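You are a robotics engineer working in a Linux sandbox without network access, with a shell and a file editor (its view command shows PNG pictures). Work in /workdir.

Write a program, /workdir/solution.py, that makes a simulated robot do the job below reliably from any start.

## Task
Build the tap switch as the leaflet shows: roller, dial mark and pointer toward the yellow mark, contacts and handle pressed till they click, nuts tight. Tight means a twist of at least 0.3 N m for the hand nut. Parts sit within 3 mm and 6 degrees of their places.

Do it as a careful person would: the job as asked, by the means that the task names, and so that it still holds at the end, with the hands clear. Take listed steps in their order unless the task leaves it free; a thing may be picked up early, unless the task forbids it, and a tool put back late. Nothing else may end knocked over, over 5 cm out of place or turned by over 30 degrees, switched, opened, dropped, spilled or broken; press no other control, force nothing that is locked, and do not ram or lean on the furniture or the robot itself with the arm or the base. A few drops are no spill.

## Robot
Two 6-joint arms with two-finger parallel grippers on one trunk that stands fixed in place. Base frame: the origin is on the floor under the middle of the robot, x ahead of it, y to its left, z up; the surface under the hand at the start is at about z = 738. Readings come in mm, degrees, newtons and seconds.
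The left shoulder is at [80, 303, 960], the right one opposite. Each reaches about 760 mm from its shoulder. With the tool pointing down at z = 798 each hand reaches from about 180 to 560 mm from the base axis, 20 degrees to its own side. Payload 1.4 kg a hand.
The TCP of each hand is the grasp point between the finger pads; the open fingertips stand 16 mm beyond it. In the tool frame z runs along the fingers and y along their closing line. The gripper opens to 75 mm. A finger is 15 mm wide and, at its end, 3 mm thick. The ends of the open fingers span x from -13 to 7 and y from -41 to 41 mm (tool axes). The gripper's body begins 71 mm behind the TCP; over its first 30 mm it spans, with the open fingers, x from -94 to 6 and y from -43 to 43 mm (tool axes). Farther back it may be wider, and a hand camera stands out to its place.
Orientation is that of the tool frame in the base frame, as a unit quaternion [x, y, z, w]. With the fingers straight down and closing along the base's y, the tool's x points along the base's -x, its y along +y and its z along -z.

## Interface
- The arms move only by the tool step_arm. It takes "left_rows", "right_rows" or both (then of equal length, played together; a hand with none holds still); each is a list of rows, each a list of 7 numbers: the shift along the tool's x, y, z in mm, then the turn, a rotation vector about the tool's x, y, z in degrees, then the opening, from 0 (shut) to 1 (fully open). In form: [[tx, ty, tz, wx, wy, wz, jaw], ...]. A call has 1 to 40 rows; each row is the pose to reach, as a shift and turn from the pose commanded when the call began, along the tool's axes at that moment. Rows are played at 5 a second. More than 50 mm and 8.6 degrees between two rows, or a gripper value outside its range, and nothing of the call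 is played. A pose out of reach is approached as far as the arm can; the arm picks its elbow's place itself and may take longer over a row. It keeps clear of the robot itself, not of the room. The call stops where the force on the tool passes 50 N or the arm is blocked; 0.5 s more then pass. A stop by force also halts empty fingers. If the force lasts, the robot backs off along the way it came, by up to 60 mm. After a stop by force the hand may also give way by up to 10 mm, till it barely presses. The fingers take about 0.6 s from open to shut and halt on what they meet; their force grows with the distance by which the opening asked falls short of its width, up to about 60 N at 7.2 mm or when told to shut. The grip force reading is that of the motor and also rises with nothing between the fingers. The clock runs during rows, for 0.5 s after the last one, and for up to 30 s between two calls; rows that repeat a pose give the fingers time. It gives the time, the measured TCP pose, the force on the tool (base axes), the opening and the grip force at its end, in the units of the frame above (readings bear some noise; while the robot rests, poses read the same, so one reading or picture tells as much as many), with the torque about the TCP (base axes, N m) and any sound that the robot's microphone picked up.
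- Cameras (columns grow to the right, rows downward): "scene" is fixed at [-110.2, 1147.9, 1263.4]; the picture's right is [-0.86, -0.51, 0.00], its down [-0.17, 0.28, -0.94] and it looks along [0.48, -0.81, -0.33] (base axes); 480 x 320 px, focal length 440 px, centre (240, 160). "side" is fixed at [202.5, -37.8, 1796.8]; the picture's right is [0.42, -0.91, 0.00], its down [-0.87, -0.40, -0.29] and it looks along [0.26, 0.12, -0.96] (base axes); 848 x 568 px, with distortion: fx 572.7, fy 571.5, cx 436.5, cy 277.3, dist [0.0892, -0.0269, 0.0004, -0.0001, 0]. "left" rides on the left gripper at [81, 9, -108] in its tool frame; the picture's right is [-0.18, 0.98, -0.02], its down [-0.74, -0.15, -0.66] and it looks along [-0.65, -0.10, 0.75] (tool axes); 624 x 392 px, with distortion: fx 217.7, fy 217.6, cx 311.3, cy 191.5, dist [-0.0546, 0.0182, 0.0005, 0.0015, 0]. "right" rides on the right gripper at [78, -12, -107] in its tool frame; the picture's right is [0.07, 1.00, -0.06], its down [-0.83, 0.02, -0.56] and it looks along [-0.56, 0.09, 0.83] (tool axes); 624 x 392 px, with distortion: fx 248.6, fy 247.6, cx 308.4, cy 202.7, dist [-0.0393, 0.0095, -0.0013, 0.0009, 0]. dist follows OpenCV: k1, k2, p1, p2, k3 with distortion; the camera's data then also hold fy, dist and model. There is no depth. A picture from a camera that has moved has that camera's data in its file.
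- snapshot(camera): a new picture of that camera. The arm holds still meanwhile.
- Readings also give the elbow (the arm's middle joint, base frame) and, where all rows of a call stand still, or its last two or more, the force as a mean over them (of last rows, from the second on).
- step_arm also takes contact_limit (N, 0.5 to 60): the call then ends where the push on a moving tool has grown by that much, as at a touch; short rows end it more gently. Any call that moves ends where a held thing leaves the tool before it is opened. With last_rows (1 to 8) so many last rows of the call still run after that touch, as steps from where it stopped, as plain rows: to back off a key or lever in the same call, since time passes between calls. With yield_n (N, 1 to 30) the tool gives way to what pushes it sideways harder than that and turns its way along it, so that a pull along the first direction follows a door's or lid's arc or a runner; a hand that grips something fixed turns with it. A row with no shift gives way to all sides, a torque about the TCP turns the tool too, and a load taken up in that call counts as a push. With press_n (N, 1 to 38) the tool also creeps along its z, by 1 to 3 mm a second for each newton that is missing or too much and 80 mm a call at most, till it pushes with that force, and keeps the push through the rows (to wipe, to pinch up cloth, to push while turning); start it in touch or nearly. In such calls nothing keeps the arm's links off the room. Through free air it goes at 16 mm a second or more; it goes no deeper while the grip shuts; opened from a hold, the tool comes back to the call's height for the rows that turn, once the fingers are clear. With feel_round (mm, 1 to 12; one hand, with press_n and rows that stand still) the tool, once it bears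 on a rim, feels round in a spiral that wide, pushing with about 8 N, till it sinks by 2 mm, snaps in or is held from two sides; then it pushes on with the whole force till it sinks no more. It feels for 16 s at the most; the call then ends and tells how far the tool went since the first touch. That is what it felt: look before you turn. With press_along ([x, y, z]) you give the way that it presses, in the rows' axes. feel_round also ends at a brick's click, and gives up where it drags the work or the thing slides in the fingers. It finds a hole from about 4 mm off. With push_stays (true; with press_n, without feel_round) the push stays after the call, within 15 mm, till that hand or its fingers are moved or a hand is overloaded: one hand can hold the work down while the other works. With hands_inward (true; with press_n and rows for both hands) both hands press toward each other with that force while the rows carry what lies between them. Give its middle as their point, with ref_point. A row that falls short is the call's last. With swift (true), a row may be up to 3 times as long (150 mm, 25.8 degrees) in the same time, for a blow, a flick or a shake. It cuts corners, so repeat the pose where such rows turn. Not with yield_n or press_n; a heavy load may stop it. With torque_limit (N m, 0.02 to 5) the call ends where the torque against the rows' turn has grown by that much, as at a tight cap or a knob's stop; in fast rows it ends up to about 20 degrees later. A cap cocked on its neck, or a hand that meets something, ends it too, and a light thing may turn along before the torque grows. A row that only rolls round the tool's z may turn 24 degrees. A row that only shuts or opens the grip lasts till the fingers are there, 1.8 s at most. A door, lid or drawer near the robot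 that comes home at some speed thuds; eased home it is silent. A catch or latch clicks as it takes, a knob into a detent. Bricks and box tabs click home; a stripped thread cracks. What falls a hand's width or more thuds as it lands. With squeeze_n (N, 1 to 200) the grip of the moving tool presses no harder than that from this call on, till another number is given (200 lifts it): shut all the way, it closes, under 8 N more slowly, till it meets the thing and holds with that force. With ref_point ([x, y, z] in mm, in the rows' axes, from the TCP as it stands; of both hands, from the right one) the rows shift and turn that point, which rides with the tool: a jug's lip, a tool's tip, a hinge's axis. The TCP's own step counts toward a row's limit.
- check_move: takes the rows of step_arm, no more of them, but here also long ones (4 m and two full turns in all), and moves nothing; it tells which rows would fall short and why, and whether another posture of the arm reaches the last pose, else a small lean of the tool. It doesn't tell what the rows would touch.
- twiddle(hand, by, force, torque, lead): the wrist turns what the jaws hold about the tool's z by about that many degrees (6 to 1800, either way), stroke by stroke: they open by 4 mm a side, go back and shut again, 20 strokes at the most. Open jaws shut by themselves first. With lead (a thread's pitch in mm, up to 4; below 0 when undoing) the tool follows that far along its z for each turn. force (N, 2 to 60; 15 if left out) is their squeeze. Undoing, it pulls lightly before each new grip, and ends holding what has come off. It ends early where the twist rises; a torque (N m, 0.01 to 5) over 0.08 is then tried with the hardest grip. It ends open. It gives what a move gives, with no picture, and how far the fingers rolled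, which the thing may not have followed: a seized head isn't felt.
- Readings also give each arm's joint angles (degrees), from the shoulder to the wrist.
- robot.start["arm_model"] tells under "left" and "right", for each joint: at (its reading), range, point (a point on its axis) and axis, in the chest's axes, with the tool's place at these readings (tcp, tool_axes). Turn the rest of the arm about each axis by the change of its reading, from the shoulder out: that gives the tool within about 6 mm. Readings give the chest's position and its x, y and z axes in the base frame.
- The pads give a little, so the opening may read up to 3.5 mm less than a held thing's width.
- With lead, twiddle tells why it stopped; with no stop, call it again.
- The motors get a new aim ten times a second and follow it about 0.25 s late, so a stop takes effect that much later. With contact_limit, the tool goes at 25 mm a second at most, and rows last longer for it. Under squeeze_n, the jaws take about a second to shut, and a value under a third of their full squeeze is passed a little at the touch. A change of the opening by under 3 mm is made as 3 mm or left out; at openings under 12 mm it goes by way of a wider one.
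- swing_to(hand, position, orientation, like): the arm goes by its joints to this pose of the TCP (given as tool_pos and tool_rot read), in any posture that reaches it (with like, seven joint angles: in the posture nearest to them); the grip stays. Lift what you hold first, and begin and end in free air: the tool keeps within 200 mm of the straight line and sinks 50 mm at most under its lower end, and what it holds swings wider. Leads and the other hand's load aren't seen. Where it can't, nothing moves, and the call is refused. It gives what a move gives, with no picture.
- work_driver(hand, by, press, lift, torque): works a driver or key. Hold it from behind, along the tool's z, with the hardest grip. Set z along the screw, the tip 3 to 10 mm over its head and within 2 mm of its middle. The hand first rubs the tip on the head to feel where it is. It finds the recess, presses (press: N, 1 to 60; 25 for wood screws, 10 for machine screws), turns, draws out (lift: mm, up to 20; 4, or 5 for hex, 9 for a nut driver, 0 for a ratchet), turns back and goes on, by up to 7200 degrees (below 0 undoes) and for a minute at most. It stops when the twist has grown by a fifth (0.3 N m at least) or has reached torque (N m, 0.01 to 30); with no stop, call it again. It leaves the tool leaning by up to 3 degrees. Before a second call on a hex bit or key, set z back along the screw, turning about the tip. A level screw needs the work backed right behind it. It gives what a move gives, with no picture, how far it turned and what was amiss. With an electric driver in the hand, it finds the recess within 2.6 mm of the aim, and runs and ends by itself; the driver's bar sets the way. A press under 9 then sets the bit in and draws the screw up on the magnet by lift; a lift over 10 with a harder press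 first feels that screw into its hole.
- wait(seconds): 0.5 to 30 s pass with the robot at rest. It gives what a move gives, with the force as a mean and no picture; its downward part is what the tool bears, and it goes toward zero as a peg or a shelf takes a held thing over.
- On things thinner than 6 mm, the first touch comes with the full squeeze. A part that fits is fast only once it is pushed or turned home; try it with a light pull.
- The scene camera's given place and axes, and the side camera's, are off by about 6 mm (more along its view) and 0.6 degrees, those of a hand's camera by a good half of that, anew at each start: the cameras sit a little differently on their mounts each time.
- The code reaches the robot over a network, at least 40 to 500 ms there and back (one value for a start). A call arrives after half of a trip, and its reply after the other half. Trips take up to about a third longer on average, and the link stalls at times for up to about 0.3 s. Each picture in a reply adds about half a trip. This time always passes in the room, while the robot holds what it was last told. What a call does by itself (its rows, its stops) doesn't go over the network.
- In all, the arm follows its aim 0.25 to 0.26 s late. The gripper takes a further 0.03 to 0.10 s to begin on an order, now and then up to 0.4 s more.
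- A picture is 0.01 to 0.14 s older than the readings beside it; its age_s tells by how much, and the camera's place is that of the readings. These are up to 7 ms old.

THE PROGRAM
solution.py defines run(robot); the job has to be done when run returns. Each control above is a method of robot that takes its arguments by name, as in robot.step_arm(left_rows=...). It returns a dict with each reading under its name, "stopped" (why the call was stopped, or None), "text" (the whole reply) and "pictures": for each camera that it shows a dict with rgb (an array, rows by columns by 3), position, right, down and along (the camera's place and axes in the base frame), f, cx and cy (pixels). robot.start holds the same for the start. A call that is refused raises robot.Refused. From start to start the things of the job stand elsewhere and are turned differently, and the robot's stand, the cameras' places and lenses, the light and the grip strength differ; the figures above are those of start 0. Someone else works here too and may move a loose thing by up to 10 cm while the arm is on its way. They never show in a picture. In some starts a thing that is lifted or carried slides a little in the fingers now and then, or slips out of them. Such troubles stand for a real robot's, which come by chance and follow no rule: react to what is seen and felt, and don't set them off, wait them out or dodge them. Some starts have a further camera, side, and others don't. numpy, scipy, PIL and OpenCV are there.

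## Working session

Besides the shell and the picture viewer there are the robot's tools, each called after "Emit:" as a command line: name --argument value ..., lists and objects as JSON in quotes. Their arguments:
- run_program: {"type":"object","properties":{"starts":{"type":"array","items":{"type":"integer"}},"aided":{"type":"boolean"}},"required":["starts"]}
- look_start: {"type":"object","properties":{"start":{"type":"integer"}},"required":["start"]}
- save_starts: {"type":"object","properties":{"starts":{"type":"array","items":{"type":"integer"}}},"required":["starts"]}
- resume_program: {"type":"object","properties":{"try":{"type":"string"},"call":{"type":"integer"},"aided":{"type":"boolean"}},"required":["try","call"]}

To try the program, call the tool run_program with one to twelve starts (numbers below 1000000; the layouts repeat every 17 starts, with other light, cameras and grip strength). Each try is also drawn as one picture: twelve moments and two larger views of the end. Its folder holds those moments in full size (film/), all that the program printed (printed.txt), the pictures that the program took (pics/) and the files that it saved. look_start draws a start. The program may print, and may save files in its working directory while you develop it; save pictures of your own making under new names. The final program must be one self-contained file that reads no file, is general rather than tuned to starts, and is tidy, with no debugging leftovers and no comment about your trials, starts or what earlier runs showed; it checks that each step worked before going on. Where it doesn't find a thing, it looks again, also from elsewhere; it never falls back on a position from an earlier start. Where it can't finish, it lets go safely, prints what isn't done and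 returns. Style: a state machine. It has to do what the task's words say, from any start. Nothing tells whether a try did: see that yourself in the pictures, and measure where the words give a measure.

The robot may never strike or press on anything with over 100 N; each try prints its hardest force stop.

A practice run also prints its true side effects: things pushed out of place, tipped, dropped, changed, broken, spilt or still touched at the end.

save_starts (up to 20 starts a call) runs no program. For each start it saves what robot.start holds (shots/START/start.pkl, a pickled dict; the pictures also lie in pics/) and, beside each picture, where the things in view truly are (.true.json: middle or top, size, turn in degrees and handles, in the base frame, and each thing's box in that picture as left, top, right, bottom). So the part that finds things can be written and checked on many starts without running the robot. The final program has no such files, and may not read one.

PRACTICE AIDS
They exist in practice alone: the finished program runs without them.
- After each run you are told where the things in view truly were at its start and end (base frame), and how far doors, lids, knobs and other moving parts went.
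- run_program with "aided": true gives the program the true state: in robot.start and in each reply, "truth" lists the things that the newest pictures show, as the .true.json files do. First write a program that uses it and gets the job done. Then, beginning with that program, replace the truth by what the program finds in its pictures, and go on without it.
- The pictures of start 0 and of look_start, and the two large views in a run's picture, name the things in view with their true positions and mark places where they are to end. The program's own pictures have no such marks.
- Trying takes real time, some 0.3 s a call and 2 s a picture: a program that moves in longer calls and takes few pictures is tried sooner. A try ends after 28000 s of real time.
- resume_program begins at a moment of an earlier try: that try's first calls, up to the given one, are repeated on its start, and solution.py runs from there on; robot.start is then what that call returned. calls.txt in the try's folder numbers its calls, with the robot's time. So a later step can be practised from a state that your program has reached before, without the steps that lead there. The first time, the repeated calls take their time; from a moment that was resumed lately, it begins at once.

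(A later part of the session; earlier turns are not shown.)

```bash
cd /workdir && cat src/g_scene.py src/h_bench.py
```

```text
# ---------------------------------------------------------------- the scene

TRUNK = flat(rectangle(60, 160, -600, 600), 910)


class Calibration:
    """Finds the arms' errors, the parts' scale and the table's height from sightings of the base."""

    def __init__(self, arms):
        self.arms, self.sightings = arms, []
        self.scale, self.table = 1.0, 738.0
        self.stands = []  # x, y and turn of the base, for each place that it has stood at

    @property
    def base(self):
        x, y, turn = self.stands[-1]
        return shift(x, y, self.table + BASE_HEIGHT * self.scale) @ rot("z", turn)

    def add(self, view, found):
        seen = inverse(view.pose) @ found.pose
        seen[:3, 3] /= self.scale
        weight = np.linalg.cholesky(inverse(4 * found.doubt + spread(0.5, 0.5, 0.5, 0.15, 0.15, 0.15))).T
        self.sightings.append((view.arm, view.joints, view.rounding, seen, weight, len(self.stands) - 1))

    def solve(self):
        groups = [[np.array(column) for column in zip(*[s[1:] for s in self.sightings if s[0] is arm])]
                  for arm in self.arms]

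        def misfit(x):
            errors, (scale, table), stands = x[:36].reshape(2, -1), x[36:38], x[38:].reshape(-1, 3)
            bases = shift(stands[:, 0], stands[:, 1], table + BASE_HEIGHT * scale / 100) @ rot("z", stands[:, 2])
            parts = [((errors - ERROR_MEAN) / ERROR_SPREAD).ravel(), [(scale - 100) / 5, (table - 738) / 8]]
            for arm, own, group in zip(self.arms, errors, groups):
                if group:
                    joints, rounding, seen, weight, stand = group
                    seen = seen.copy()
                    seen[:, :3, 3] *= scale / 100
                    off = difference(arm.forward(joints, own) @ rounding @ arm.eye @ seen, bases[stand])
                    off = np.einsum("nij,nj->ni", weight, off)
                    parts.append((off / (1 + (length(off)[:, None] / 5) ** 2) ** 0.25).ravel())
            return np.concatenate(parts)

        start = np.r_[self.arms[0].errors, self.arms[1].errors, 100 * self.scale, self.table, np.ravel(self.stands)]
        x = least_squares(misfit, start, ftol=1e-5, max_nfev=30).x
        self.arms[0].errors, self.arms[1].errors = x[:36].reshape(2, -1)
        self.scale, self.table, self.stands = x[36] / 100, x[37], list(x[38:].reshape(-1, 3))


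class Relief:
    """The heights of the table and of the things (shape, pose) on it, in cells of 2 mm."""
    HEADROOM = 8.0
    CELL, CORNER, SIZE = 2.0, np.array([60, -700]), np.array([440, 700])

    def __init__(self, table, things):
        self.table, self.maps = table, {0: np.full(self.SIZE, table, np.float32)}
        pieces = [apply(T, solid.corners) for shape, T in things for solid in shape.solids]
        for corners in sorted(pieces + [TRUNK], key=lambda corners: corners[:, 2].max()):
            outline = cv2.convexHull(self.cells(corners)[:, ::-1].copy())
            cv2.fillConvexPoly(self.maps[0], outline, corners[:, 2].max() + self.HEADROOM)

    def cells(self, points):
        return np.clip(np.round((points[..., :2] - self.CORNER) / self.CELL), 0, self.SIZE - 1).astype(np.int32)

    def gap(self, points, margin):
        """How far the points of each set stay above everything within the margin around them."""
        if margin not in self.maps:
            disc = cv2.getStructuringElement(cv2.MORPH_ELLIPSE, (2 * round(margin / self.CELL) + 1,) * 2)
            self.maps[margin] = cv2.dilate(self.maps[0], disc)
        cells = self.cells(points)
        return (points[..., 2] - self.maps[margin][cells[..., 0], cells[..., 1]]).min(-1)

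    def clear(self, points, margin):
        """Whether each set of points keeps the margin from all things; it may graze the table."""
        return self.gap(points, margin) > -3.5

    def room(self, points):
        """How far each point is from the nearest thing, seen from above."""
        distances = cv2.distanceTransform(np.uint8(self.maps[0] < self.table + 1), cv2.DIST_L2, 5) * self.CELL
        cells = self.cells(points)
        return distances[cells[..., 0], cells[..., 1]]


@dataclass(eq=False)
class Part:
    kind: Kind
    pose: np.ndarray
    seat: np.ndarray = None  # its pose on the base, once it is fitted


def patches(views, colour, z, radius, area):
    """The places (x, y) on a level where the views agree on a patch of colour, the clearest first."""
    cell = max(2.2, radius / 12)
    xs, ys = (np.arange(low - 2 * radius, high + 2 * radius, cell) for low, high in area)
    grid = np.stack(np.broadcast_arrays(xs[:, None], ys, z), -1)
    votes, total = 0.0, 0.05
    for view in views:
        pixels = view.pixels(grid)
        weight = view.shows(pixels) * np.clip(unit(view.pose[:3, 3] - grid)[..., 2] - 0.4, 0, 1)
        votes, total = votes + weight * colour(view.sample(pixels)), total + weight
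    votes, n = np.float32(votes / total), int(2 * radius / cell)
    r = cell * np.hypot(*np.mgrid[-n:n + 1, -n:n + 1]) / radius
    inside, around = r <= 1, (r > 1.3) & (r <= 2)
    contrast = cv2.filter2D(votes, -1, inside / inside.sum() - around / around.sum())
    peaks = (contrast >= cv2.dilate(contrast, np.uint8(r <= 1.5))) & (contrast > 0.1)
    peaks[:n] = peaks[-n:] = peaks[:, :n] = peaks[:, -n:] = False
    return sorted(zip(grid[peaks][:, :2], contrast[peaks]), key=lambda patch: -patch[1])


class Bench:
    """What is known of the things on the table."""
    AREA = np.array([(190, 800), (-580, 580)])
    SURE = 0.5  # share of its contours that a thing has to show

    def __init__(self, arms):
        self.calibration, self.kinds = Calibration(arms), Catalogue()
        self.base, self.parts, self.fixtures = None, [], []

    @property
    def table(self):
        return self.calibration.table

    def things(self, without=()):
        known = [part for part in [self.base, *self.parts] if part and part not in without]
        return [(part.kind.shape, part.pose if part.seat is None else self.base.pose @ part.seat) for part in known]

    def relief(self, without=(), extra=()):
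        return Relief(self.table, [*self.things(without), *self.fixtures, *extra])

    def missing(self, kind):
        return len(kind.seats) - sum(part.kind is kind for part in self.parts)

    def occupied(self, p):
        return any(shape.hides(point(inverse(T), [*p[:2], self.table])[None], point(inverse(T), [*p[:2], 1200]), 4)[0]
                   for shape, T in self.things())

    def locate(self, part, views, slack, turn=12):
        """Refines a resting part's pose, which may be so many mm and degrees off, and tells how well it shows."""
        T, shape, screens = part.pose, part.kind.shape, self.things([part])
        doubt, scores, shares = spread(slack, slack, slack / 3, 0.2, 0.2, turn), [0.0], [0.05]
        for view in views:
            slide = 2 * np.sqrt(doubt[0, 0] + doubt[1, 1]) * view.focal[0] / length(view.pose[:3, 3] - T[:3, 3])
            found = fit(view, shape, T, doubt, screens, int(np.clip(slide, 3, 36)))
            scores.append(found.score), shares.append(found.share ** 2)
            if found.score > self.SURE:
                T, doubt = found.pose, 2 * found.doubt + spread(1.5, 1.5, 1, 0.05, 0.05, 1)
        if part.kind is self.kinds.contact and self.bore_shows(T, views, screens) < 0:
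            T = T @ shift(z=2 * shape.middle[2]) @ UPSIDE_DOWN
        return Fit(T, doubt, np.average(scores, weights=shares), np.sqrt(max(shares)))

    def bore_shows(self, T, views, screens):
        """Above 0 if a contact's dark bore is at the end where the pose has it, below 0 if it is at the other."""
        evidence, half = 0.0, self.kinds.contact.shape.middle[2]
        for view in views:
            eye = view.pose[:3, 3]
            facing = unit(point(inverse(T), eye) - half * Z)[2]
            z = half * (1 + np.sign(facing))
            points = apply(T, np.vstack([circle(1, z, n=8), circle(4.6, z, n=8)]))
            hidden = any(s.hides(apply(inverse(S), points), point(inverse(S), eye), 0).any() for s, S in screens)
            if abs(facing) > 0.3 and view.shows(view.pixels(points)).all() and not hidden:
                middle, rim = view.sample(view.pixels(points))[:, 0].reshape(2, -1).mean(1)
                evidence += np.clip(middle / rim - 0.75, -0.25, 0.25) * facing ** 3 / length(eye - points[0]) ** 2
        return evidence

    def recognise(self, kind, rest, place, views, slack):
        """The best match of a kind, resting in a given way, to a patch."""
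        patch = point(rest, kind.patch)
        turns = [0] if len(kind.twins(rest)) > 1 else np.arange(0, 360, 10 if kind.shape.radius > 60 else 22.5)
        guesses = shift(*place, self.table) @ rot("z", turns) @ shift(*-patch[:2]) @ rest
        around = circle(kind.shape.radius, self.table + patch[2], *place, n=8)
        views = sorted(views, key=lambda view: length(view.pose[:3, 3] - around.mean(0))
                       / (0.01 + view.shows(view.pixels(around)).mean() ** 2))[:4]
        reach = int(slack * views[0].focal[0] / length(views[0].pose[:3, 3] - around.mean(0))) + 2
        outlines = [Outline(views[0], kind.shape, T, most=120) for T in guesses]
        matches = np.array([o.best_slide(reach)[1] if len(o.points) > 5 else 0 for o in outlines])
        return max((self.locate(Part(kind, T), views, slack) for T in guesses[np.argsort(-matches)[:3]]),
                   key=lambda found: found.score)

    def matches(self, kind, views, area, slack, count):
        """Merits and poses of what looks like a kind, the best first. Odd rests are tried only if need be."""
        matches = []
        for i, rest in enumerate(kind.rests):
            places = patches(views, kind.colour, self.table + point(rest, kind.patch)[2], kind.patch_radius, area)
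            for place, contrast in itertools.islice((p for p in places if not self.occupied(p[0])), count + 9):
                if sum(merit > 0.95 for merit, _ in matches) < count:
                    found = self.recognise(kind, rest, place, views, slack)
                    matches.append((found.score + 0.4 * min(contrast, 0.7) - 0.1 * (i > 0), found.pose))
            if sum(merit > 0.85 for merit, _ in matches) >= count:
                break
        note(kind.name, [(round(m, 2), T[:3, 3].round(), round(T[2, 2], 1)) for m, T in sorted(matches, key=lambda m: -m[0])[:count + 2]])
        return sorted((match for match in matches if match[0] > 0.68), key=lambda match: -match[0])

    def discover(self, views, area=AREA):
        """Adds the missing parts that the views show."""
        for kind in sorted(self.kinds.order, key=lambda kind: -kind.shape.radius) * 2:
            if self.missing(kind):
                for _, T in self.matches(kind, views, area, 2 + min(kind.shape.radius / 5, 8), self.missing(kind)):
                    if self.missing(kind) and not self.occupied(point(T, kind.shape.middle)):
                        self.parts.append(Part(kind, T))

    def discover_base(self, views):
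        self.base = None
        for _, T in self.matches(self.kinds.base, views, self.AREA, 25, 1)[:1]:
            self.base = Part(self.kinds.base, T)

    def calibrate(self, views):
        """Learns from views of the base where it now stands, and corrects their poses."""
        calibration, earlier = self.calibration, len(self.calibration.sightings)
        calibration.stands.append(np.r_[self.base.pose[:2, 3], heading(self.base.pose[:2, 0])])
        for slide, reaches in (36, (8, 5, 3, 1.5)), (0, (4, 2.5, 1.5)):
            del calibration.sightings[earlier:]
            for view in views:
                found = fit(view, self.kinds.base.shape, calibration.base, spread(20, 20, 20, 4, 4, 4),
                            self.things([self.base]), slide, reaches)
                if found.score > self.SURE and found.share > 0.4:
                    calibration.add(view, found)
            calibration.solve()
            self.kinds.rescale(calibration.scale)
            for view in views:
                view.pose = view.arm.forward(view.joints, view.arm.errors) @ view.rounding @ view.arm.eye
        self.base.pose = calibration.base
        note("calibrated", len(views), len(calibration.sightings) - earlier, round(calibration.scale * 100, 1), calibration.table, calibration.stands[-1], *[a.errors for a in calibration.arms])
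```

```bash
cd /workdir && cat src/i_plan.py
```

```text
# ---------------------------------------------------------------- planning

PLAY = 7.0  # room between an open finger and the part
WORK_PLACE = np.array([320.0, 0.0])  # where both hands reach all over the base from straight above


@dataclass
class Move:
    """A hand takes hold of a part and brings it along a way of poses."""
    cost: float
    arm: Arm = None
    part: Part = None
    grasp: np.ndarray = None  # the tool's pose in the part's frame
    width: float = 0.0
    way: list = ()
    seat: np.ndarray = None  # the pose on the base where the way ends, if it does

    @property
    def tool(self):
        return self.way[0] @ self.grasp


@dataclass
class Nudge:
    """Shut fingers, led through the tool poses, pull a part over the table to about the outcome."""
    cost: float
    arm: Arm
    part: Part
    tools: np.ndarray
    outcome: np.ndarray

    @property
    def tool(self):
        return self.tools[0]


def cheapest(moves):
    return min(moves, key=lambda move: move.cost, default=Move(np.inf))


def effort(arm, tools, openings, relief, step=8, margins=(3, 9)):
    """How awkward each pose of the tool is: infinite if it is out of reach or would touch something."""
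    costs = np.full(tools.shape[:-2], np.inf)
    downward = tools[..., 2, 2] < -0.5
    tools, openings = tools[downward], np.broadcast_to(np.round(openings), downward.shape)[downward]
    leeway = np.minimum(arm.solve(tools)[1], arm.solve(shift(z=25) @ tools)[1] + 2)
    prices = np.where(leeway > 2, 1 / np.maximum(leeway, 2) + 0.5 * (1 + tools[:, 2, 2]), np.inf)
    for opening in np.unique(openings):
        chosen = np.flatnonzero((openings == opening) & np.isfinite(prices))
        for some in np.array_split(chosen, 1 + len(chosen) // 150):
            points = apply(tools[some], arm.cloud(opening, step))
            prices[some] += np.select([~relief.clear(points, margin) for margin in margins], [np.inf, 0.5])
    costs[downward] = prices
    return costs


def eased(tools, most):
    """Tool poses with the gripper's heel raised off the table; the held part leans by that angle, up to the most."""
    excess = np.clip(np.degrees(np.arcsin(np.clip(tools[..., 2, 0], -1, 1))) - 36, 0, most)
    return tools @ shift(*PINCH) @ rot("y", -excess) @ shift(*-PINCH)


class Router:
    """Finds the cheapest chain of moves that fits a part of one kind, setting it down in between where need be.

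    A hold is an arm with one of the kind's grasps. For each hold, `onward` is the cost of all that follows."""

    def __init__(self, bench, arms, kind, base_pose, reserved=()):
        self.bench, self.arms, self.kind, self.base_pose, self.reserved = bench, arms, kind, base_pose, reserved
        taken = [part.seat[:3, 3] for part in bench.parts if part.kind is kind and part.seat is not None]
        seats = np.vstack([kind.twins(s) for s in kind.seats if all(length(s[:3, 3] - t) > 10 for t in taken)])
        relief = Relief(bench.table, []) if reserved else bench.relief()
        costs = self.holds(base_pose @ seats, relief) + np.tile(kind.drawbacks, len(arms))
        costs = np.maximum(costs, self.holds(shift(z=kind.entry) @ base_pose @ seats, relief))
        costs[:, np.tile(kind.grasps[:, 2, 2] > -0.99, len(arms))] = np.inf  # parts are fitted from straight above
        self.onward, self.seats = costs.min(0), list(seats[costs.argmin(0)])
        self.goals = base_pose @ seats[costs.argmin(0)]

    def holds(self, poses, relief, lean=0, **options):
        """The cost of each hold at each pose of a part."""
        tools = eased(poses[:, None] @ self.kind.grasps, lean)
        tools[abs(tools[..., 2, 1]) > 0.27] = np.eye(4)  # the jaws have to close about level
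        return np.hstack([effort(arm, tools, self.kind.widths + 2 * PLAY, relief, **options) for arm in self.arms])

    def spots(self, relief):
        """The roomiest spot in each field of the table."""
        fields = np.mgrid[240:570:10, -450:450:10].reshape(2, 3, 11, 6, 15).transpose(1, 3, 2, 4, 0).reshape(18, -1, 2)
        room = np.minimum(relief.room(fields), 130) - 0.05 * length(fields - fields.mean(1, keepdims=True))
        return fields[np.arange(18), room.argmax(1)][room.max(1) > 45]

    def add_stopovers(self, rests):
        """Also considers setting the part down in these rests. While room is reserved, it has to be set down."""
        kind, relief = self.kind, self.bench.relief(extra=self.reserved)
        stops, putting, taking = [], [], []
        for (x, y), rest in itertools.product(self.spots(relief), rests):
            poses = shift(x, y, self.bench.table) @ rot("z", TURNS) @ shift(*-point(rest, kind.shape.middle)[:2]) @ rest
            crowding = np.select([~relief.clear(apply(poses, kind.skin), margin) for margin in (24, 44)], [np.inf, 0.3])
            put, take = (self.holds(poses, relief, lean, step=20, margins=(12, 24)) for lean in (9, 0))
            take = take + np.tile(kind.drawbacks, len(self.arms))
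            stops.append(poses)
            putting.append(put + crowding[:, None] + length((x, y) - WORK_PLACE) / 2000)
            taking.append(take if len(kind.twins(rest)) == 1 else np.broadcast_to(take.min(0), take.shape))
        if stops:
            stops, putting, taking = np.vstack(stops), np.vstack(putting), np.vstack(taking)
            onward = self.onward
            for _ in range(4):
                detours = 1 + putting + (taking + onward).min(1, keepdims=True)
                onward = np.minimum(self.onward, detours.min(0))
            for hold in np.flatnonzero((onward < self.onward) | bool(self.reserved)):
                stop = detours[:, hold].argmin()
                self.onward[hold], self.goals[hold], self.seats[hold] = detours[stop, hold], stops[stop], None

    def first_move(self, part):
        kind, poses = self.kind, self.kind.twins(part.pose)
        costs = self.holds(poses, self.bench.relief([part])) + np.tile(kind.drawbacks, len(self.arms)) + self.onward
        costs += length(self.goals[:, :3, 3] - part.pose[:3, 3]) / 2000
        costs -= np.hstack([(poses[:, None] @ kind.grasps)[..., :3, 0] @ arm.pose[:3, 0] / 20 for arm in self.arms])
        twin, hold = np.unravel_index(costs.argmin(), costs.shape)
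        arm, grasp = divmod(hold, len(kind.grasps))
        return Move(costs[twin, hold], self.arms[arm], part, kind.grasps[grasp], kind.widths[grasp],
                    [poses[twin], self.goals[hold]], self.seats[hold])

    def nudge(self, part):
        """A pull with shut fingers that leaves a part better placed: nearer, freer or, for the plate, turned."""
        kind, T, table, moves = self.kind, part.pose, self.bench.table, []
        relief = lane = self.bench.relief([part])
        pulls = [(kind.shape.middle, shift(*step) @ T) for r in (40, 75) for step in circle(r, 0, n=12)]
        if kind is self.bench.kinds.plate:
            lane = Relief(table, self.bench.things([part]))
            pulls = [(70 * end * X, T @ shift(-14 * end) @ rot("z", turn) @ shift(14 * end))
                     for end in (-1, 1) for turn in (-60, -40, 40, 60)]
        for hook, after in pulls:
            if not lane.clear(apply(between(T, after, 4), kind.skin), 2).all():
                continue
            start, pull = point(T, hook), point(after, hook) - point(T, hook)
            skin = apply(T, kind.skin) - start
            rim = -(skin @ unit(pull))[abs(np.cross(skin, unit(pull))[:, 2]) < 9].min()
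            start[2] = max(start[2] + skin[:, 2].min(), table + 0.7 * min(np.ptp(skin[:, 2]), 24))
            afterward = min((self.holds(kind.twins(after), relief) + self.onward).min(), 8)
            for arm, behind in itertools.product(self.arms, (18, 10, 2, -6)):
                track = np.linspace(start - unit(pull) * (rim + behind), start + pull - unit(pull) * (rim + 4), 4)
                turns = rot("y", -np.r_[10:40:10, 40:60:3][:, None]) @ DOWN @ rot("z", [-90, 0, 90]) @ shift(*-PINCH)
                tools = (shift(*track.T) @ rot("z", heading(track - arm.mount[:3, 3])))[:, None, None] @ turns
                costs = effort(arm, tools, 0, relief, 12)
                roll = costs.min(1).max(0).argmin()
                cost = costs.min(1).max(0)[roll] + afterward - behind / 10 + length(track[-1] - arm.mount[:3, 3]) / 100
                moves.append(Nudge(cost, arm, part, tools[range(4), costs[:, :, roll].argmin(1), roll], after))
        return cheapest(moves)


def trailing(T, hook, track):
    """The poses of the base while a stud is led along a track: it swivels about a point beyond its far end."""
    arm = -2.5 * hook * (1, 1, 0)
    tail, poses = point(T, hook + arm), []
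    for p in track:
        tail = p + unit(tail - p) * length(arm)
        poses.append(shift(*p) @ rot("z", heading(tail - p) - heading(arm)) @ shift(*-hook))
    return np.array(poses)


def plan_tow(bench, arms):
    """The best way to tow the base to the work place by a stud, and the parts that lie in it."""
    base, kind, plans = bench.base, bench.kinds.base, []
    half = kind.shape.corners.max(0)[:2]

    def in_the_way(points, way, margin):
        distances = length(np.maximum(abs(apply(inverse(way), points)[..., :2]) - half, 0)).min(1)
        margins = np.linspace(min(distances[0] - 2, margin), 2 * margin, len(way))
        return (distances < np.clip(margins, 1, 1.5 * margin)).any()

    for side, bow in itertools.product((-1, 1), (0, -60, 60, -120, 120)):
        grasps = kind.grasps[(side * kind.grasps[:, 0, 3] > 0) & (kind.grasps[:, 2, 2] < -0.6) & (kind.grasps[:, 2, 0] < 0.1)]
        hook = point(grasps[0], PINCH)
        start = point(base.pose, hook)
        end, t = np.r_[WORK_PLACE, start[2]], np.linspace(0, 1, 23)[:, None]
        for _ in range(8):
            way = trailing(base.pose, hook, start + t * (end - start) + 2 * t * (1 - t) * bow * np.cross(Z, unit(end - start)))
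            miss = WORK_PLACE - way[-1, :2, 3]
            end[:2] += miss
        blocking = [part for part in bench.parts if part.seat is None and in_the_way(apply(part.pose, part.kind.skin), way, 20)]
        cost = sum(part.kind.shape.radius / 20 for part in blocking) + (abs(bow) + length(end - start)) / 300 + length(miss)
        if not any(in_the_way(apply(T, shape.skin(10)), way, 14) for shape, T in bench.fixtures):
            reliefs = [Relief(bench.table, [(Shape([s for s in kind.shape.solids if length((s.middle - hook)[:2]) > 5]), T)])
                       for T in way[::11]]
            for arm in arms:
                costs = np.maximum.accumulate([effort(arm, T @ grasps, 30, r, 16) for T, r in zip(way[::11], reliefs)])
                for stage, price in (2, 0), (1, 3):  # all the way, or else half of it
                    move = Move(cost + price + costs[stage].min(), arm, base, grasps[costs[stage].argmin()], 8)
                    move.way = way[:11 * stage + 1]
                    plans.append((move, way, blocking))
    return min(plans, key=lambda plan: plan[0].cost, default=(Move(np.inf), [], []))
```

```bash
cd /workdir && cat src/j_job.py
```

```text
# ---------------------------------------------------------------- the job

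class State(Enum):
    SURVEY = auto()
    PLAN = auto()
    SEARCH = auto()
    TOW = auto()
    APPROACH = auto()
    NUDGE = auto()
    PICK_UP = auto()
    SET_DOWN = auto()
    INSERT = auto()
    TIGHTEN = auto()
    VERIFY = auto()
    RECOVER = auto()
    FINISH = auto()


# x, distance from the middle line, z and forward tilt of the hand for the pictures that cover the table
LOOKOUTS = ((300, 380, 1000, 0), (430, 380, 1000, 15), (555, 360, 975, 25), (500, 120, 975, 25), (430, 130, 1000, 15),
            (300, 130, 1000, 0))


class Job:
    """A state machine: each state has a method of its name, which returns the next state."""

    def __init__(self, robot):
        self.robot = robot
        self.arms = [Arm(robot, hand) for hand in HANDS]
        self.bench = Bench(self.arms)
        self.arm = self.move = self.router = self.held = self.last_seen = None
        self.patience = 120  # plans that may still be made

    def run(self, state=State.SURVEY):
        while state:
            note("STATE", state.name, job=self)
            try:
                state = getattr(self, state.name.lower())()
            except (Setback, self.robot.Refused) as setback:
                print(f"{state.name}: {setback}")
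                self.patience -= 3
                state = None if state is State.FINISH else State.RECOVER if self.patience > 0 else State.FINISH

    # ---- helpers

    def park(self, arm):
        arm.travel(shift(250, 480 * arm.side, 960) @ rot("z", 45 * arm.side) @ DOWN, self.bench.relief())

    def call_up(self, arm):
        if self.arm not in (arm, None):
            self.park(self.arm)
        self.arm = arm
        return arm

    def look_from(self, arm, T):
        self.call_up(arm).jaw = FULL_OPENING
        arm.travel(T, self.bench.relief())
        return arm.look(self.bench.table)

    def look_over(self, arm):
        return [self.look_from(arm, shift(x, y * arm.side, z) @ rot("y", -tilt) @ DOWN) for x, y, z, tilt in LOOKOUTS]

    def look_at(self, arm, place, count):
        """Views of a place from postures that differ as much as they can."""
        stand_off = [shift(*-arm.eye[:3, 3] - distance * np.array([-0.27, 0, 0.96])) for distance in (260, 320)]
        tools = np.array([shift(*place) @ rot("z", turn) @ rot("y", tilt) @ rot("x", lean) @ DOWN @ back for turn in TURNS
                          for tilt in (-30, -15, 0, 15, 30) for lean in (-20, 0, 20) for back in stand_off])
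        (joints, leeway), (x, y, z) = arm.solve(tools), tools[:, :3, 3].T
        fine = (leeway > 8) & (z > self.bench.table + 145) & (y * arm.side > -200) & (x > 260) & (x < 560)
        fine[fine] = self.bench.relief().gap(apply(tools[fine], arm.cloud(FULL_OPENING, 30)), 20) > 20
        tools, joints, views = tools[fine], joints[fine], []
        novelty = length(joints - arm.joints)
        for _ in range(min(count, len(tools))):
            best = novelty.argmax()
            views.append(self.look_from(arm, tools[best]))
            novelty = np.minimum(novelty, length((joints - joints[best]) * (1, 1, 1, 2, 2, 0.5)))
        return views

    def both_arms(self):
        return sorted(self.arms, key=lambda arm: arm is not self.arm)

    def forget(self, part):
        self.last_seen = point(part.pose, part.kind.shape.middle)
        if part in self.bench.parts:
            self.bench.parts.remove(part)

    def carry(self, T):
        """Takes the held part to a pose, and sees how it now sits in the fingers."""
        arm, part = self.arm, self.move.part
        arm.travel(T @ inverse(self.held), self.bench.relief([part]), apply(self.held, part.kind.skin))
        view = arm.look(self.bench.table)
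        free, view.free = view.free, np.ones_like(view.free)
        axes = np.kron(np.eye(2), arm.pose[:3, :3])
        for doubt in spread(2, 0.5, 1.5, 0.5, 2, 1), spread(6, 1, 6, 1, 12, 2):
            found = fit(view, part.kind.shape, arm.pose @ self.held, axes @ doubt @ axes.T,
                        [(gripper(round(arm.width)), arm.pose)], int(6 + 2 * doubt[0, 0] ** 0.5))
            note("in hand", found.score * 100, found.share * 100, difference(inverse(arm.pose) @ found.pose, self.held), view=view, items=[(part.kind.shape, found.pose)])
            if found.score > self.bench.SURE:
                self.held, view.free = inverse(arm.pose) @ found.pose, free
                return view
        raise Setback(f"the {part.kind.name} doesn't sit right in the fingers")

    def let_go(self, rise):
        self.arm.grip(self.move.width + 2 * PLAY)
        self.held = None
        self.arm.line(shift(z=rise) @ self.arm.pose)

    # ---- states

    def survey(self):
        """Finds the base, calibrates the arms on it, and finds the parts."""
        bench, views = self.bench, []
        self.arm = self.arms[1]
        for arm in self.arms:
            for y, z in (300, 900), (220, 930), (380, 880):
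                self.call_up(arm).travel(shift(330, y * arm.side, z) @ rot("y", 10) @ DOWN, bench.relief())
                if arm.find_eye(bench.table):
                    break
            views += self.look_over(arm)
        bench.discover_base(views)
        if not bench.base:
            raise Setback("the base is not to be seen")
        closer = [view for arm in self.both_arms() for view in self.look_at(arm, bench.base.pose[:3, 3], 4)]
        bench.calibrate(views + closer)
        bench.discover(views + closer)
        bench.fixtures = [(STAND, part.pose) for part in bench.parts if part.kind is bench.kinds.plate]
        return State.PLAN

    def plan(self):
        """Chooses the next move: the base has to be at the work place, then the parts follow in the leaflet's order."""
        bench, kinds = self.bench, self.bench.kinds
        self.patience -= 1
        loose, base_pose, reserved = [part for part in bench.parts if part.seat is None], bench.base.pose, []
        if self.patience > 0 and any(map(bench.missing, kinds.order)):
            return State.SEARCH
        if self.patience <= 0 or not loose:
            return State.FINISH
        if length(base_pose[:2, 3] - WORK_PLACE) > 40:
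            self.move, way, loose = plan_tow(bench, self.arms)
            if self.move.cost == np.inf:
                return State.FINISH
            if not loose:
                return State.TOW
            base_pose, reserved = way[-1], [(kinds.base.shape, T) for T in way[::2]]
        kind = min((part.kind for part in loose), key=kinds.order.index)
        parts = [part for part in loose if part.kind is kind]
        self.router = Router(bench, self.arms, kind, base_pose, reserved)
        self.move = cheapest(map(self.router.first_move, parts))
        if reserved or self.move.cost > 1.2:
            self.router.add_stopovers([UPRIGHT, LYING] if kind.is_round else [UPRIGHT])
            self.move = cheapest(map(self.router.first_move, parts))
        if self.move.cost == np.inf:
            self.move = cheapest(map(self.router.nudge, parts))
        return State.APPROACH if self.move.cost < np.inf else State.FINISH

    def search(self):
        """Looks for lost parts, first round where one was last seen, then all over the table."""
        bench, place, self.last_seen = self.bench, self.last_seen, None
        if place is None:
            self.patience -= 15
            bench.discover([view for arm in self.both_arms() for view in self.look_over(arm)])
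        else:
            bench.discover(self.look_at(self.arm, (min(place[0], 560), place[1], bench.table), 3))
        return State.PLAN

    def tow(self):
        """Tows the base by a stud, and calibrates the arms on it where it then stands."""
        move, bench = self.move, self.bench
        arm = self.call_up(move.arm)
        arm.jaw = 32
        arm.travel(shift(z=60) @ move.tool, bench.relief())
        found = bench.locate(bench.base, [arm.look(bench.table)], 8, 3)
        note("base", found.score * 100, difference(found.pose, bench.base.pose))
        if found.score < bench.SURE:
            return State.SURVEY
        tool = found.pose @ move.grasp
        arm.follow([shift(z=35) @ tool, shift(z=18) @ tool, tool, tool])
        arm.settle(tool, 2)
        arm.grip(0, squeeze_n=200)
        if arm.width < 3:
            raise Setback("the fingers missed the stud")
        tools = move.way @ move.grasp
        arm.follow([*tools, tools[-1]], 8 * unit(np.gradient([*tools, tools[-1]], axis=0)[:, :3, 3]))
        note("towed", difference(arm.pose, tools[-1]), arm.width)
        arm.follow([arm.pose])
        bench.base.pose = shift(*(point(arm.pose, PINCH) - point(tools[-1], PINCH))[:2]) @ move.way[-1]
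        self.let_go(45)
        views = [view for arm in self.both_arms() for view in self.look_at(arm, bench.base.pose[:3, 3], 4)]
        bench.discover_base(views)
        if not bench.base:
            return State.SURVEY
        bench.calibrate(views)
        return State.PLAN

    def approach(self):
        """Hovers over the part and sees whether it is still there."""
        move, bench = self.move, self.bench
        arm, part = self.call_up(move.arm), move.part
        arm.jaw = min(FULL_OPENING, 2 * part.kind.shape.radius + 20)
        arm.travel(shift(z=60) @ move.tool, bench.relief())
        view = arm.look(bench.table)
        found = bench.locate(part, [view], 7)
        note(arm.hand, part.kind.name, type(move).__name__, move.cost, found.score * 100, found.share * 100, found.pose[:3, 3], difference(found.pose, part.pose), view=view, items=[(part.kind.shape, found.pose)])
        if found.score < bench.SURE:
            self.forget(part)
            return State.SEARCH
        part.pose = found.pose
        self.move = self.router.first_move(part)
        if self.move.cost == np.inf and isinstance(move, Nudge):
            self.move = self.router.nudge(part)
        if self.move.cost == np.inf or self.move.arm is not arm or length(difference(self.move.tool, move.tool)) > 40:
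            return State.PLAN
        return State.NUDGE if isinstance(self.move, Nudge) else State.PICK_UP

    def nudge(self):
        arm, tools = self.arm, self.move.tools
        arm.jaw = 0
        above = shift(z=35) @ tools[0]
        arm.follow([above, above, *(T for A, B in zip([above, *tools], tools) for T in between(A, B, 5)), tools[-1]])
        arm.line(shift(z=40) @ tools[-1])
        self.move.part.pose = self.move.outcome
        self.forget(self.move.part)
        return State.SEARCH

    def pick_up(self):
        arm, move = self.arm, self.move
        arm.jaw = min(FULL_OPENING, move.width + 2 * PLAY)
        arm.follow(shift(z=[50, 40, 28, 16, 6, 0, 0]) @ move.tool)
        note("down", difference(arm.pose, move.tool))
        arm.settle(move.tool, (2.5, 2.5, 2), 2)
        arm.grip(0, squeeze_n=35)
        note("gripped", arm.width, move.width, difference(arm.pose, move.tool))
        if abs(arm.width - move.width) > 5:
            raise Setback(f"the fingers missed the {move.part.kind.name}")
        slip = difference(inverse(arm.pose) @ move.tool, np.eye(4)) * (1, 0, 1, 0, 1, 0)  # the pads set the rest right
        self.held = nudged(np.eye(4), slip) @ inverse(move.grasp)
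        return State.SET_DOWN if move.seat is None else State.INSERT

    def set_down(self):
        arm, part, goal = self.arm, self.move.part, self.move.way[-1]
        above = shift(z=30) @ eased(goal @ inverse(self.held), 16)
        self.carry(above @ self.held)
        tool = eased(goal @ inverse(self.held), 16)
        arm.follow(shift(z=[18, 8, 3, 0, -2, -2]) @ tool)
        note("set", difference(arm.pose, tool), goal[:3, 3], difference(arm.pose @ self.held, goal))
        part.pose = shift(*difference(arm.pose, tool)[:2]) @ goal
        self.let_go(35)
        return State.PLAN

    def insert(self):
        """Puts the part on its pin, feeling for the bore, and presses it home."""
        arm, bench, part, seat = self.arm, self.bench, self.move.part, self.move.seat
        kind = part.kind
        view = self.carry(shift(z=kind.entry + 12) @ bench.base.pose @ seat)
        screens = bench.things([bench.base, part]) + [(kind.shape, arm.pose @ self.held)]
        found = fit(view, bench.kinds.base.shape, bench.base.pose, spread(4, 4, 3, 0.5, 0.5, 2), screens, 12)
        note("base", found.score * 100, found.share * 100, difference(found.pose, bench.base.pose), view=view, items=[(bench.kinds.base.shape, found.pose), screens[-1]])
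        if found.score < bench.SURE:
            raise Setback("the base is not where it was")
        home = found.pose @ seat @ inverse(self.held)
        above = shift(z=kind.entry + 3) @ home
        arm.line(above, 40)
        arm.settle(above, (0.9, 0.9, 2.5))
        note("above", difference(arm.pose, home))
        reply = arm.play([arm.aim] * 3, press_n=36 if kind in (bench.kinds.contact, bench.kinds.handle) else 8, feel_round=5, press_along=(-arm.reading[2, :3]).tolist())
        note("felt", difference(arm.pose, home), reply["text"][:0])
        if kind is bench.kinds.nut:
            return State.TIGHTEN
        return State.VERIFY

    def tighten(self):
        arm = self.arm
        for _ in range(4):
            z = arm.pose[2, 3]
            reply = arm.take(self.robot.twiddle(hand=arm.hand, by=1080, force=20, torque=0.5, lead=1.25))
            note("twiddled", arm.pose[:3, 3], arm.pose[2, 3] - z)
            if "twist" in reply["text"]:
                break
        arm.aim, arm.adrift = arm.reading, True
        return State.VERIFY

    def verify(self):
        """Lets go and sees whether the part sits in its place."""
        arm, bench, part, seat = self.arm, self.bench, self.move.part, self.move.seat
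        arm.relax()
        note("relaxed", arm.pose[:3, 3])
        self.let_go(45)
        view = arm.look(bench.table)
        part.seat = seat
        base = fit(view, bench.kinds.base.shape, bench.base.pose, spread(4, 4, 3, 0.5, 0.5, 2), bench.things([bench.base]), 12)
        found = fit(view, part.kind.shape, base.pose @ seat, spread(0.4, 0.4, 6, 0.5, 0.5, 3), bench.things([part]), 12)
        note("seated", part.kind.name, base.score * 100, found.score * 100, difference(found.pose, base.pose @ seat), view=view, items=[(part.kind.shape, found.pose)], loud=1)
        return State.PLAN

    def recover(self):
        """Puts down what the hand still holds, and has the part looked for."""
        return State.FINISH

    def finish(self):
        for arm in self.both_arms():
            arm.jaw = FULL_OPENING
            self.park(arm)
        for kind in self.bench.kinds.order:
            open_seats = len(kind.seats) - sum(part.kind is kind and part.seat is not None for part in self.bench.parts)
            if open_seats:
                print(f"Not done: {open_seats} x {kind.name}")


def run(robot):
    Job(robot).run()
```

```bash
cd /workdir && for s in 11 9 14; do echo == $s; cut -c1-220 runs/013_start$s/notes.txt; done
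```

```text
== 11
0 0s STATE SURVEY
34 61s base [(0.69, array([ 383., -127.,  773.]), 1.0), (0.19, array([ 723., -190.,  766.]), 1.0), (0.13, array([548.,  70., 766.]), 1.0)]
52 140s calibrated 20 15 106.3 734.5 [ 416.  -120.3   -4.6] [-6.8  4.3  1.2  0.1 -0.4 -0.1 -0.   1.1 -1.  -4.  -1.3 -2.9  1.1 -0.1 -2.4 -0.  -0.1 -0. ] [ 6.8 -4.3 -0.3  0.1 -1.1 -0.3 -0.1  1.2 -0.4 -0.6  0.6  0.7  0.4 -0
52 140s dial plate [(1.19, array([ 651., -333.,  753.]), 1.0)]
52 140s rotor [(0.98, array([588.,  19., 736.]), 1.0)]
52 140s handle [(1.11, array([ 539., -294.,  736.]), 1.0), (0.49, array([569.,  64., 734.]), 1.0)]
52 140s spacer [(1.07, array([419., 166., 733.]), 1.0), (1.0, array([605., 110., 735.]), 1.0)]
52 140s hand nut [(1.12, array([574.,  71., 736.]), 1.0), (1.11, array([422.,  94., 737.]), 1.0)]
52 140s contact [(1.18, array([649., -28., 742.]), -0.0), (1.16, array([416., 220., 742.]), -0.0), (1.15, array([ 585., -107.,  742.]), 0.0), (1.14, array([ 385., -306.,  744.]), -0.0), (1.13, array([ 585., -108.,  743.]
52 140s contact [(1.12, array([539., 202., 742.]), -0.0)]
52 140s STATE PLAN
52 140s STATE TOW
55 161s base 81.3 [ 0.4 -1.1 -0.3 -0.2 -0.  -0.1]
59 172s towed [  2.4 -18.8  -2.7  -3.7  -0.2  -0. ] 8.4
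81 243s base [(0.87, array([283., -51., 763.]), 1.0), (0.23, array([ 770., -172.,  764.]), 1.0)]
81 243s calibrated 8 8 106.4 733.4 [282.1 -50.9 -78.8] [-6.5  4.7  1.8  0.3 -0.3 -0.1 -0.1  1.1 -1.2 -3.9 -1.3 -2.8  1.2 -0.1 -1.8  0.  -0.1 -0. ] [ 6.5 -4.7 -0.7  0.1 -1.  -0.3 -0.1  1.1 -0.4 -0.6  0.5  0.8  0.5 -0.3 -1
81 243s STATE PLAN
81 243s STATE TOW
84 262s base 76.2 [-0.1  0.6 -1.1 -0.  -0.   0.1]
88 273s towed [  6.5 -19.9  -0.   -3.5  -1.2  -1.1] 8.0
108 338s base [(1.0, array([327., -26., 762.]), 1.0)]
108 338s calibrated 8 8 106.3 733.9 [327.  -25.6 -51.2] [-6.4  4.1  1.6  0.4 -0.3 -0.1 -0.   0.8 -1.1 -3.8 -1.4 -2.9  0.7 -0.1 -1.8  0.  -0.  -0. ] [ 6.4 -4.1 -0.6  0.1 -0.9 -0.3 -0.1  0.9 -0.2 -0.7  0.6  0.7  0.2 -0.2 -
108 338s STATE PLAN
108 338s STATE APPROACH
110 349s left contact Move 1.6 83.6 100.0 [416.3 219.4 740.5] [-0.1 -0.7 -1.3  0.  -0.  -2.2] [ov1]
110 349s STATE PICK_UP
111 352s down [-3.4  0.8 -0.   0.1  0.5  0.1]
114 356s gripped 14.0 14.9 [ 2.  -0.6 -0.1  0.  -0.2 -0.2]
114 356s STATE SET_DOWN
116 362s in hand 55.2 61.2 [ 0.5  0.2  0.3 -0.   0.2 -0.2] [ov2]
117 364s set [-0.5 -0.5  3.7 -0.3 -0.1 -0.2] [450.   30.  733.9] [ 0.7  1.3  3.8  7.2 -4.5 -0.1]
119 367s STATE PLAN
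119 367s STATE APPROACH
121 371s left contact Move 0.1 84.5 100.0 [454.4  30.3 733.3] [ 4.9  0.8 -0.6 -0.   0.  -3.8] [ov3]
121 371s STATE PICK_UP
122 374s down [-0.6 -0.2  1.6 -0.1  0.1 -0.1]
123 376s gripped 14.0 14.9 [-0.7  0.5 -0.  -0.   0.2 -0.1]
123 376s STATE INSERT
125 382s in hand 32.0 49.0 [ 0.3 -0.1 -0.  -0.   0.2 -0. ] [ov4]
125 382s in hand 31.2 45.1 [ 0.4 -0.2  0.5 -0.   1.6 -0. ] [ov5]
125 382s PRINT INSERT: the contact doesn't sit right in the fingers
125 382s STATE RECOVER
125 382s STATE FINISH
127 393s PRINT Not done: 6 x contact
127 393s PRINT Not done: 1 x rotor
127 393s PRINT Not done: 2 x spacer
127 393s PRINT Not done: 1 x dial plate
127 393s PRINT Not done: 2 x hand nut
127 393s PRINT Not done: 1 x handle
127 393s cpu 17.0 MB 206
== 9
0 0s STATE SURVEY
34 54s base [(0.71, array([ 525., -109.,  756.]), 1.0), (0.2, array([ 730., -262.,  766.]), 1.0)]
52 113s calibrated 20 17 97.2 733.2 [ 496.1 -118.2  -71.4] [-2.2  3.1  0.7  0.  -1.4  0.1  0.   1.6  0.1  1.1 -1.9 -3.1  1.1  0.5 -1.7  0.2 -0.1 -0.1] [ 2.2 -3.1  0.5 -0.  -1.5 -0.3 -0.1  2.  -0.2  3.5  0.4 -3.2  1.3 -0.
52 113s dial plate [(1.22, array([ 557., -350.,  747.]), 1.0)]
52 113s rotor [(1.04, array([591., 240., 735.]), 1.0)]
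52 113s handle [(1.18, array([ 613., -122.,  733.]), 1.0)]
52 113s spacer [(1.07, array([ 340., -156.,  732.]), 1.0), (1.04, array([548., 117., 734.]), 1.0)]
52 113s hand nut [(1.15, array([ 394., -363.,  734.]), 1.0), (1.08, array([302., -49., 734.]), 1.0)]
52 113s contact [(1.18, array([573., 175., 741.]), 0.0), (1.18, array([398.,  30., 739.]), -0.0), (1.17, array([573., 175., 741.]), 0.0), (1.17, array([326.,  85., 741.]), 0.0), (1.15, array([433., 242., 740.]), -0.0), (
52 113s contact [(1.09, array([458., 118., 741.]), 0.0)]
52 113s STATE PLAN
52 113s STATE APPROACH
54 126s left contact Move 1.4 85.1 100.0 [399.9  31.5 739.8] [ 1.8  1.6  0.5 -0.  -0.   0.1] [ov1]
54 126s STATE PICK_UP
55 128s down [-1.9  0.5  0.6  0.1  0.3 -0.1]
56 130s gripped 12.5 13.6 [-0.9  0.   0.7  0.1  0.1  0.1]
56 130s STATE SET_DOWN
58 137s in hand 86.8 30.3 [ 0.3 -0.  -0.1 -0.  -0.7 -0. ] [ov2]
59 139s set [-0.3 -0.9  1.8 -0.1  0.1 -0.2] [390.  140.  733.2] [ 0.4  1.7  1.9  9.4 -2.5 -0.2]
61 142s STATE PLAN
61 142s STATE APPROACH
64 155s right contact Move 1.6 85.1 100.0 [326.6  83.6 740.3] [ 0.4 -1.  -0.6  0.  -0.  -0.6] [ov3]
64 155s STATE PICK_UP
65 158s down [-0.4  0.1  0.4 -0.2  0.   0. ]
66 160s gripped 12.5 13.6 [-0.5  0.2 -0.1  0.1 -0.2 -0.1]
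66 160s STATE SET_DOWN
68 168s in hand 82.6 52.7 [ 0.2 -0.3  0.8  0.  -0.6  0.1] [ov4]
69 170s set [-1.5  1.   1.7  0.4  0.2 -0.1] [ 250.  -140.   733.2] [-0.3 -1.1  1.8 -8.  -4.6 -0.1]
71 173s STATE PLAN
71 173s STATE APPROACH
74 182s left hand nut Move 1.3 74.3 100.0 [303.5 -48.3 733.2] [ 1.1  1.  -1.   0.  -0.   1.1] [ov5]
74 182s STATE PLAN
74 182s STATE APPROACH
77 193s right hand nut Move 1.3 82.8 100.0 [302.3 -49.7 733.2] [-1.2 -1.4  0.  -0.  -0.   1.4] [ov6]
77 193s STATE PICK_UP
78 195s down [-0.7  0.5 -0.  -0.  -0.1 -0.1]
79 197s gripped 26.5 27.2 [-1.3 -0.6 -1.4 -0.4 -0.   0. ]
79 197s STATE SET_DOWN
81 202s in hand 67.0 68.6 [ 0.3  0.1 -0.   0.  -1.   0. ] [ov7]
82 204s set [-1.9  0.2 -0.4 -0.1  0.2  0. ] [ 360.  -260.   733.2] [-1.9  0.2 -0.4 -0.1  0.2  0. ]
84 207s STATE PLAN
84 207s STATE TOW
86 210s base 77.2 [-1.2  0.8 -1.   0.  -0.1 -0. ]
89 220s towed [10.7  1.4 -5.3  1.3 -0.9 -0.4] 7.0
110 290s base [(1.1, array([346.,  21., 761.]), 1.0)]
110 290s calibrated 8 8 96.9 734.6 [345.1  21.1 -18.6] [-2.7  1.8  0.6 -0.  -1.4  0.2  0.1  1.5  0.3  0.9 -1.9 -3.1  0.8  0.2 -2.3  0.2 -0.  -0. ] [ 2.7 -1.8  0.3 -0.2 -1.5 -0.4 -0.1  1.7  0.   3.5  0.6 -3.3  1.  -0.  -0
110 290s STATE PLAN
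110 290s STATE APPROACH
112 297s left contact Move 0.1 81.4 100.0 [391.9 141.5 733.1] [ 2.1  2.4 -0.1  0.   0.  -5.9] [ov8]
112 297s STATE PICK_UP
113 300s down [ 0.3 -1.1  0.4 -0.3 -0.1 -0.2]
114 302s gripped 12.5 13.6 [ 0.  -0.2 -0.5 -0.1  0.1 -0.1]
114 302s STATE INSERT
116 308s in hand 25.9 42.3 [ 0.1 -0.1  0.  -0.   0.1 -0. ] [ov9]
116 308s in hand 26.5 43.7 [-0.2 -0.2  0.9 -0.1  1.1 -0. ] [ov10]
116 308s PRINT INSERT: the contact doesn't sit right in the fingers
116 308s STATE RECOVER
116 308s STATE FINISH
118 315s PRINT Not done: 6 x contact
118 315s PRINT Not done: 1 x rotor
118 315s PRINT Not done: 2 x spacer
118 315s PRINT Not done: 1 x dial plate
118 315s PRINT Not done: 2 x hand nut
118 315s PRINT Not done: 1 x handle
118 315s cpu 16.1 MB 203
== 14
0 0s STATE SURVEY
34 60s base [(0.47, array([458., -16., 755.]), 1.0), (0.2, array([788., -60., 766.]), 1.0)]
34 60s PRINT SURVEY: the base is not to be seen
34 60s STATE RECOVER
34 60s STATE FINISH
36 68s PRINT Not done: 6 x contact
36 68s PRINT Not done: 1 x rotor
36 68s PRINT Not done: 2 x spacer
36 68s PRINT Not done: 1 x dial plate
36 68s PRINT Not done: 2 x hand nut
36 68s PRINT Not done: 1 x handle
36 68s cpu 2.0 MB 158
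```

View /workdir/runs/013_start11/ov/4.jpg

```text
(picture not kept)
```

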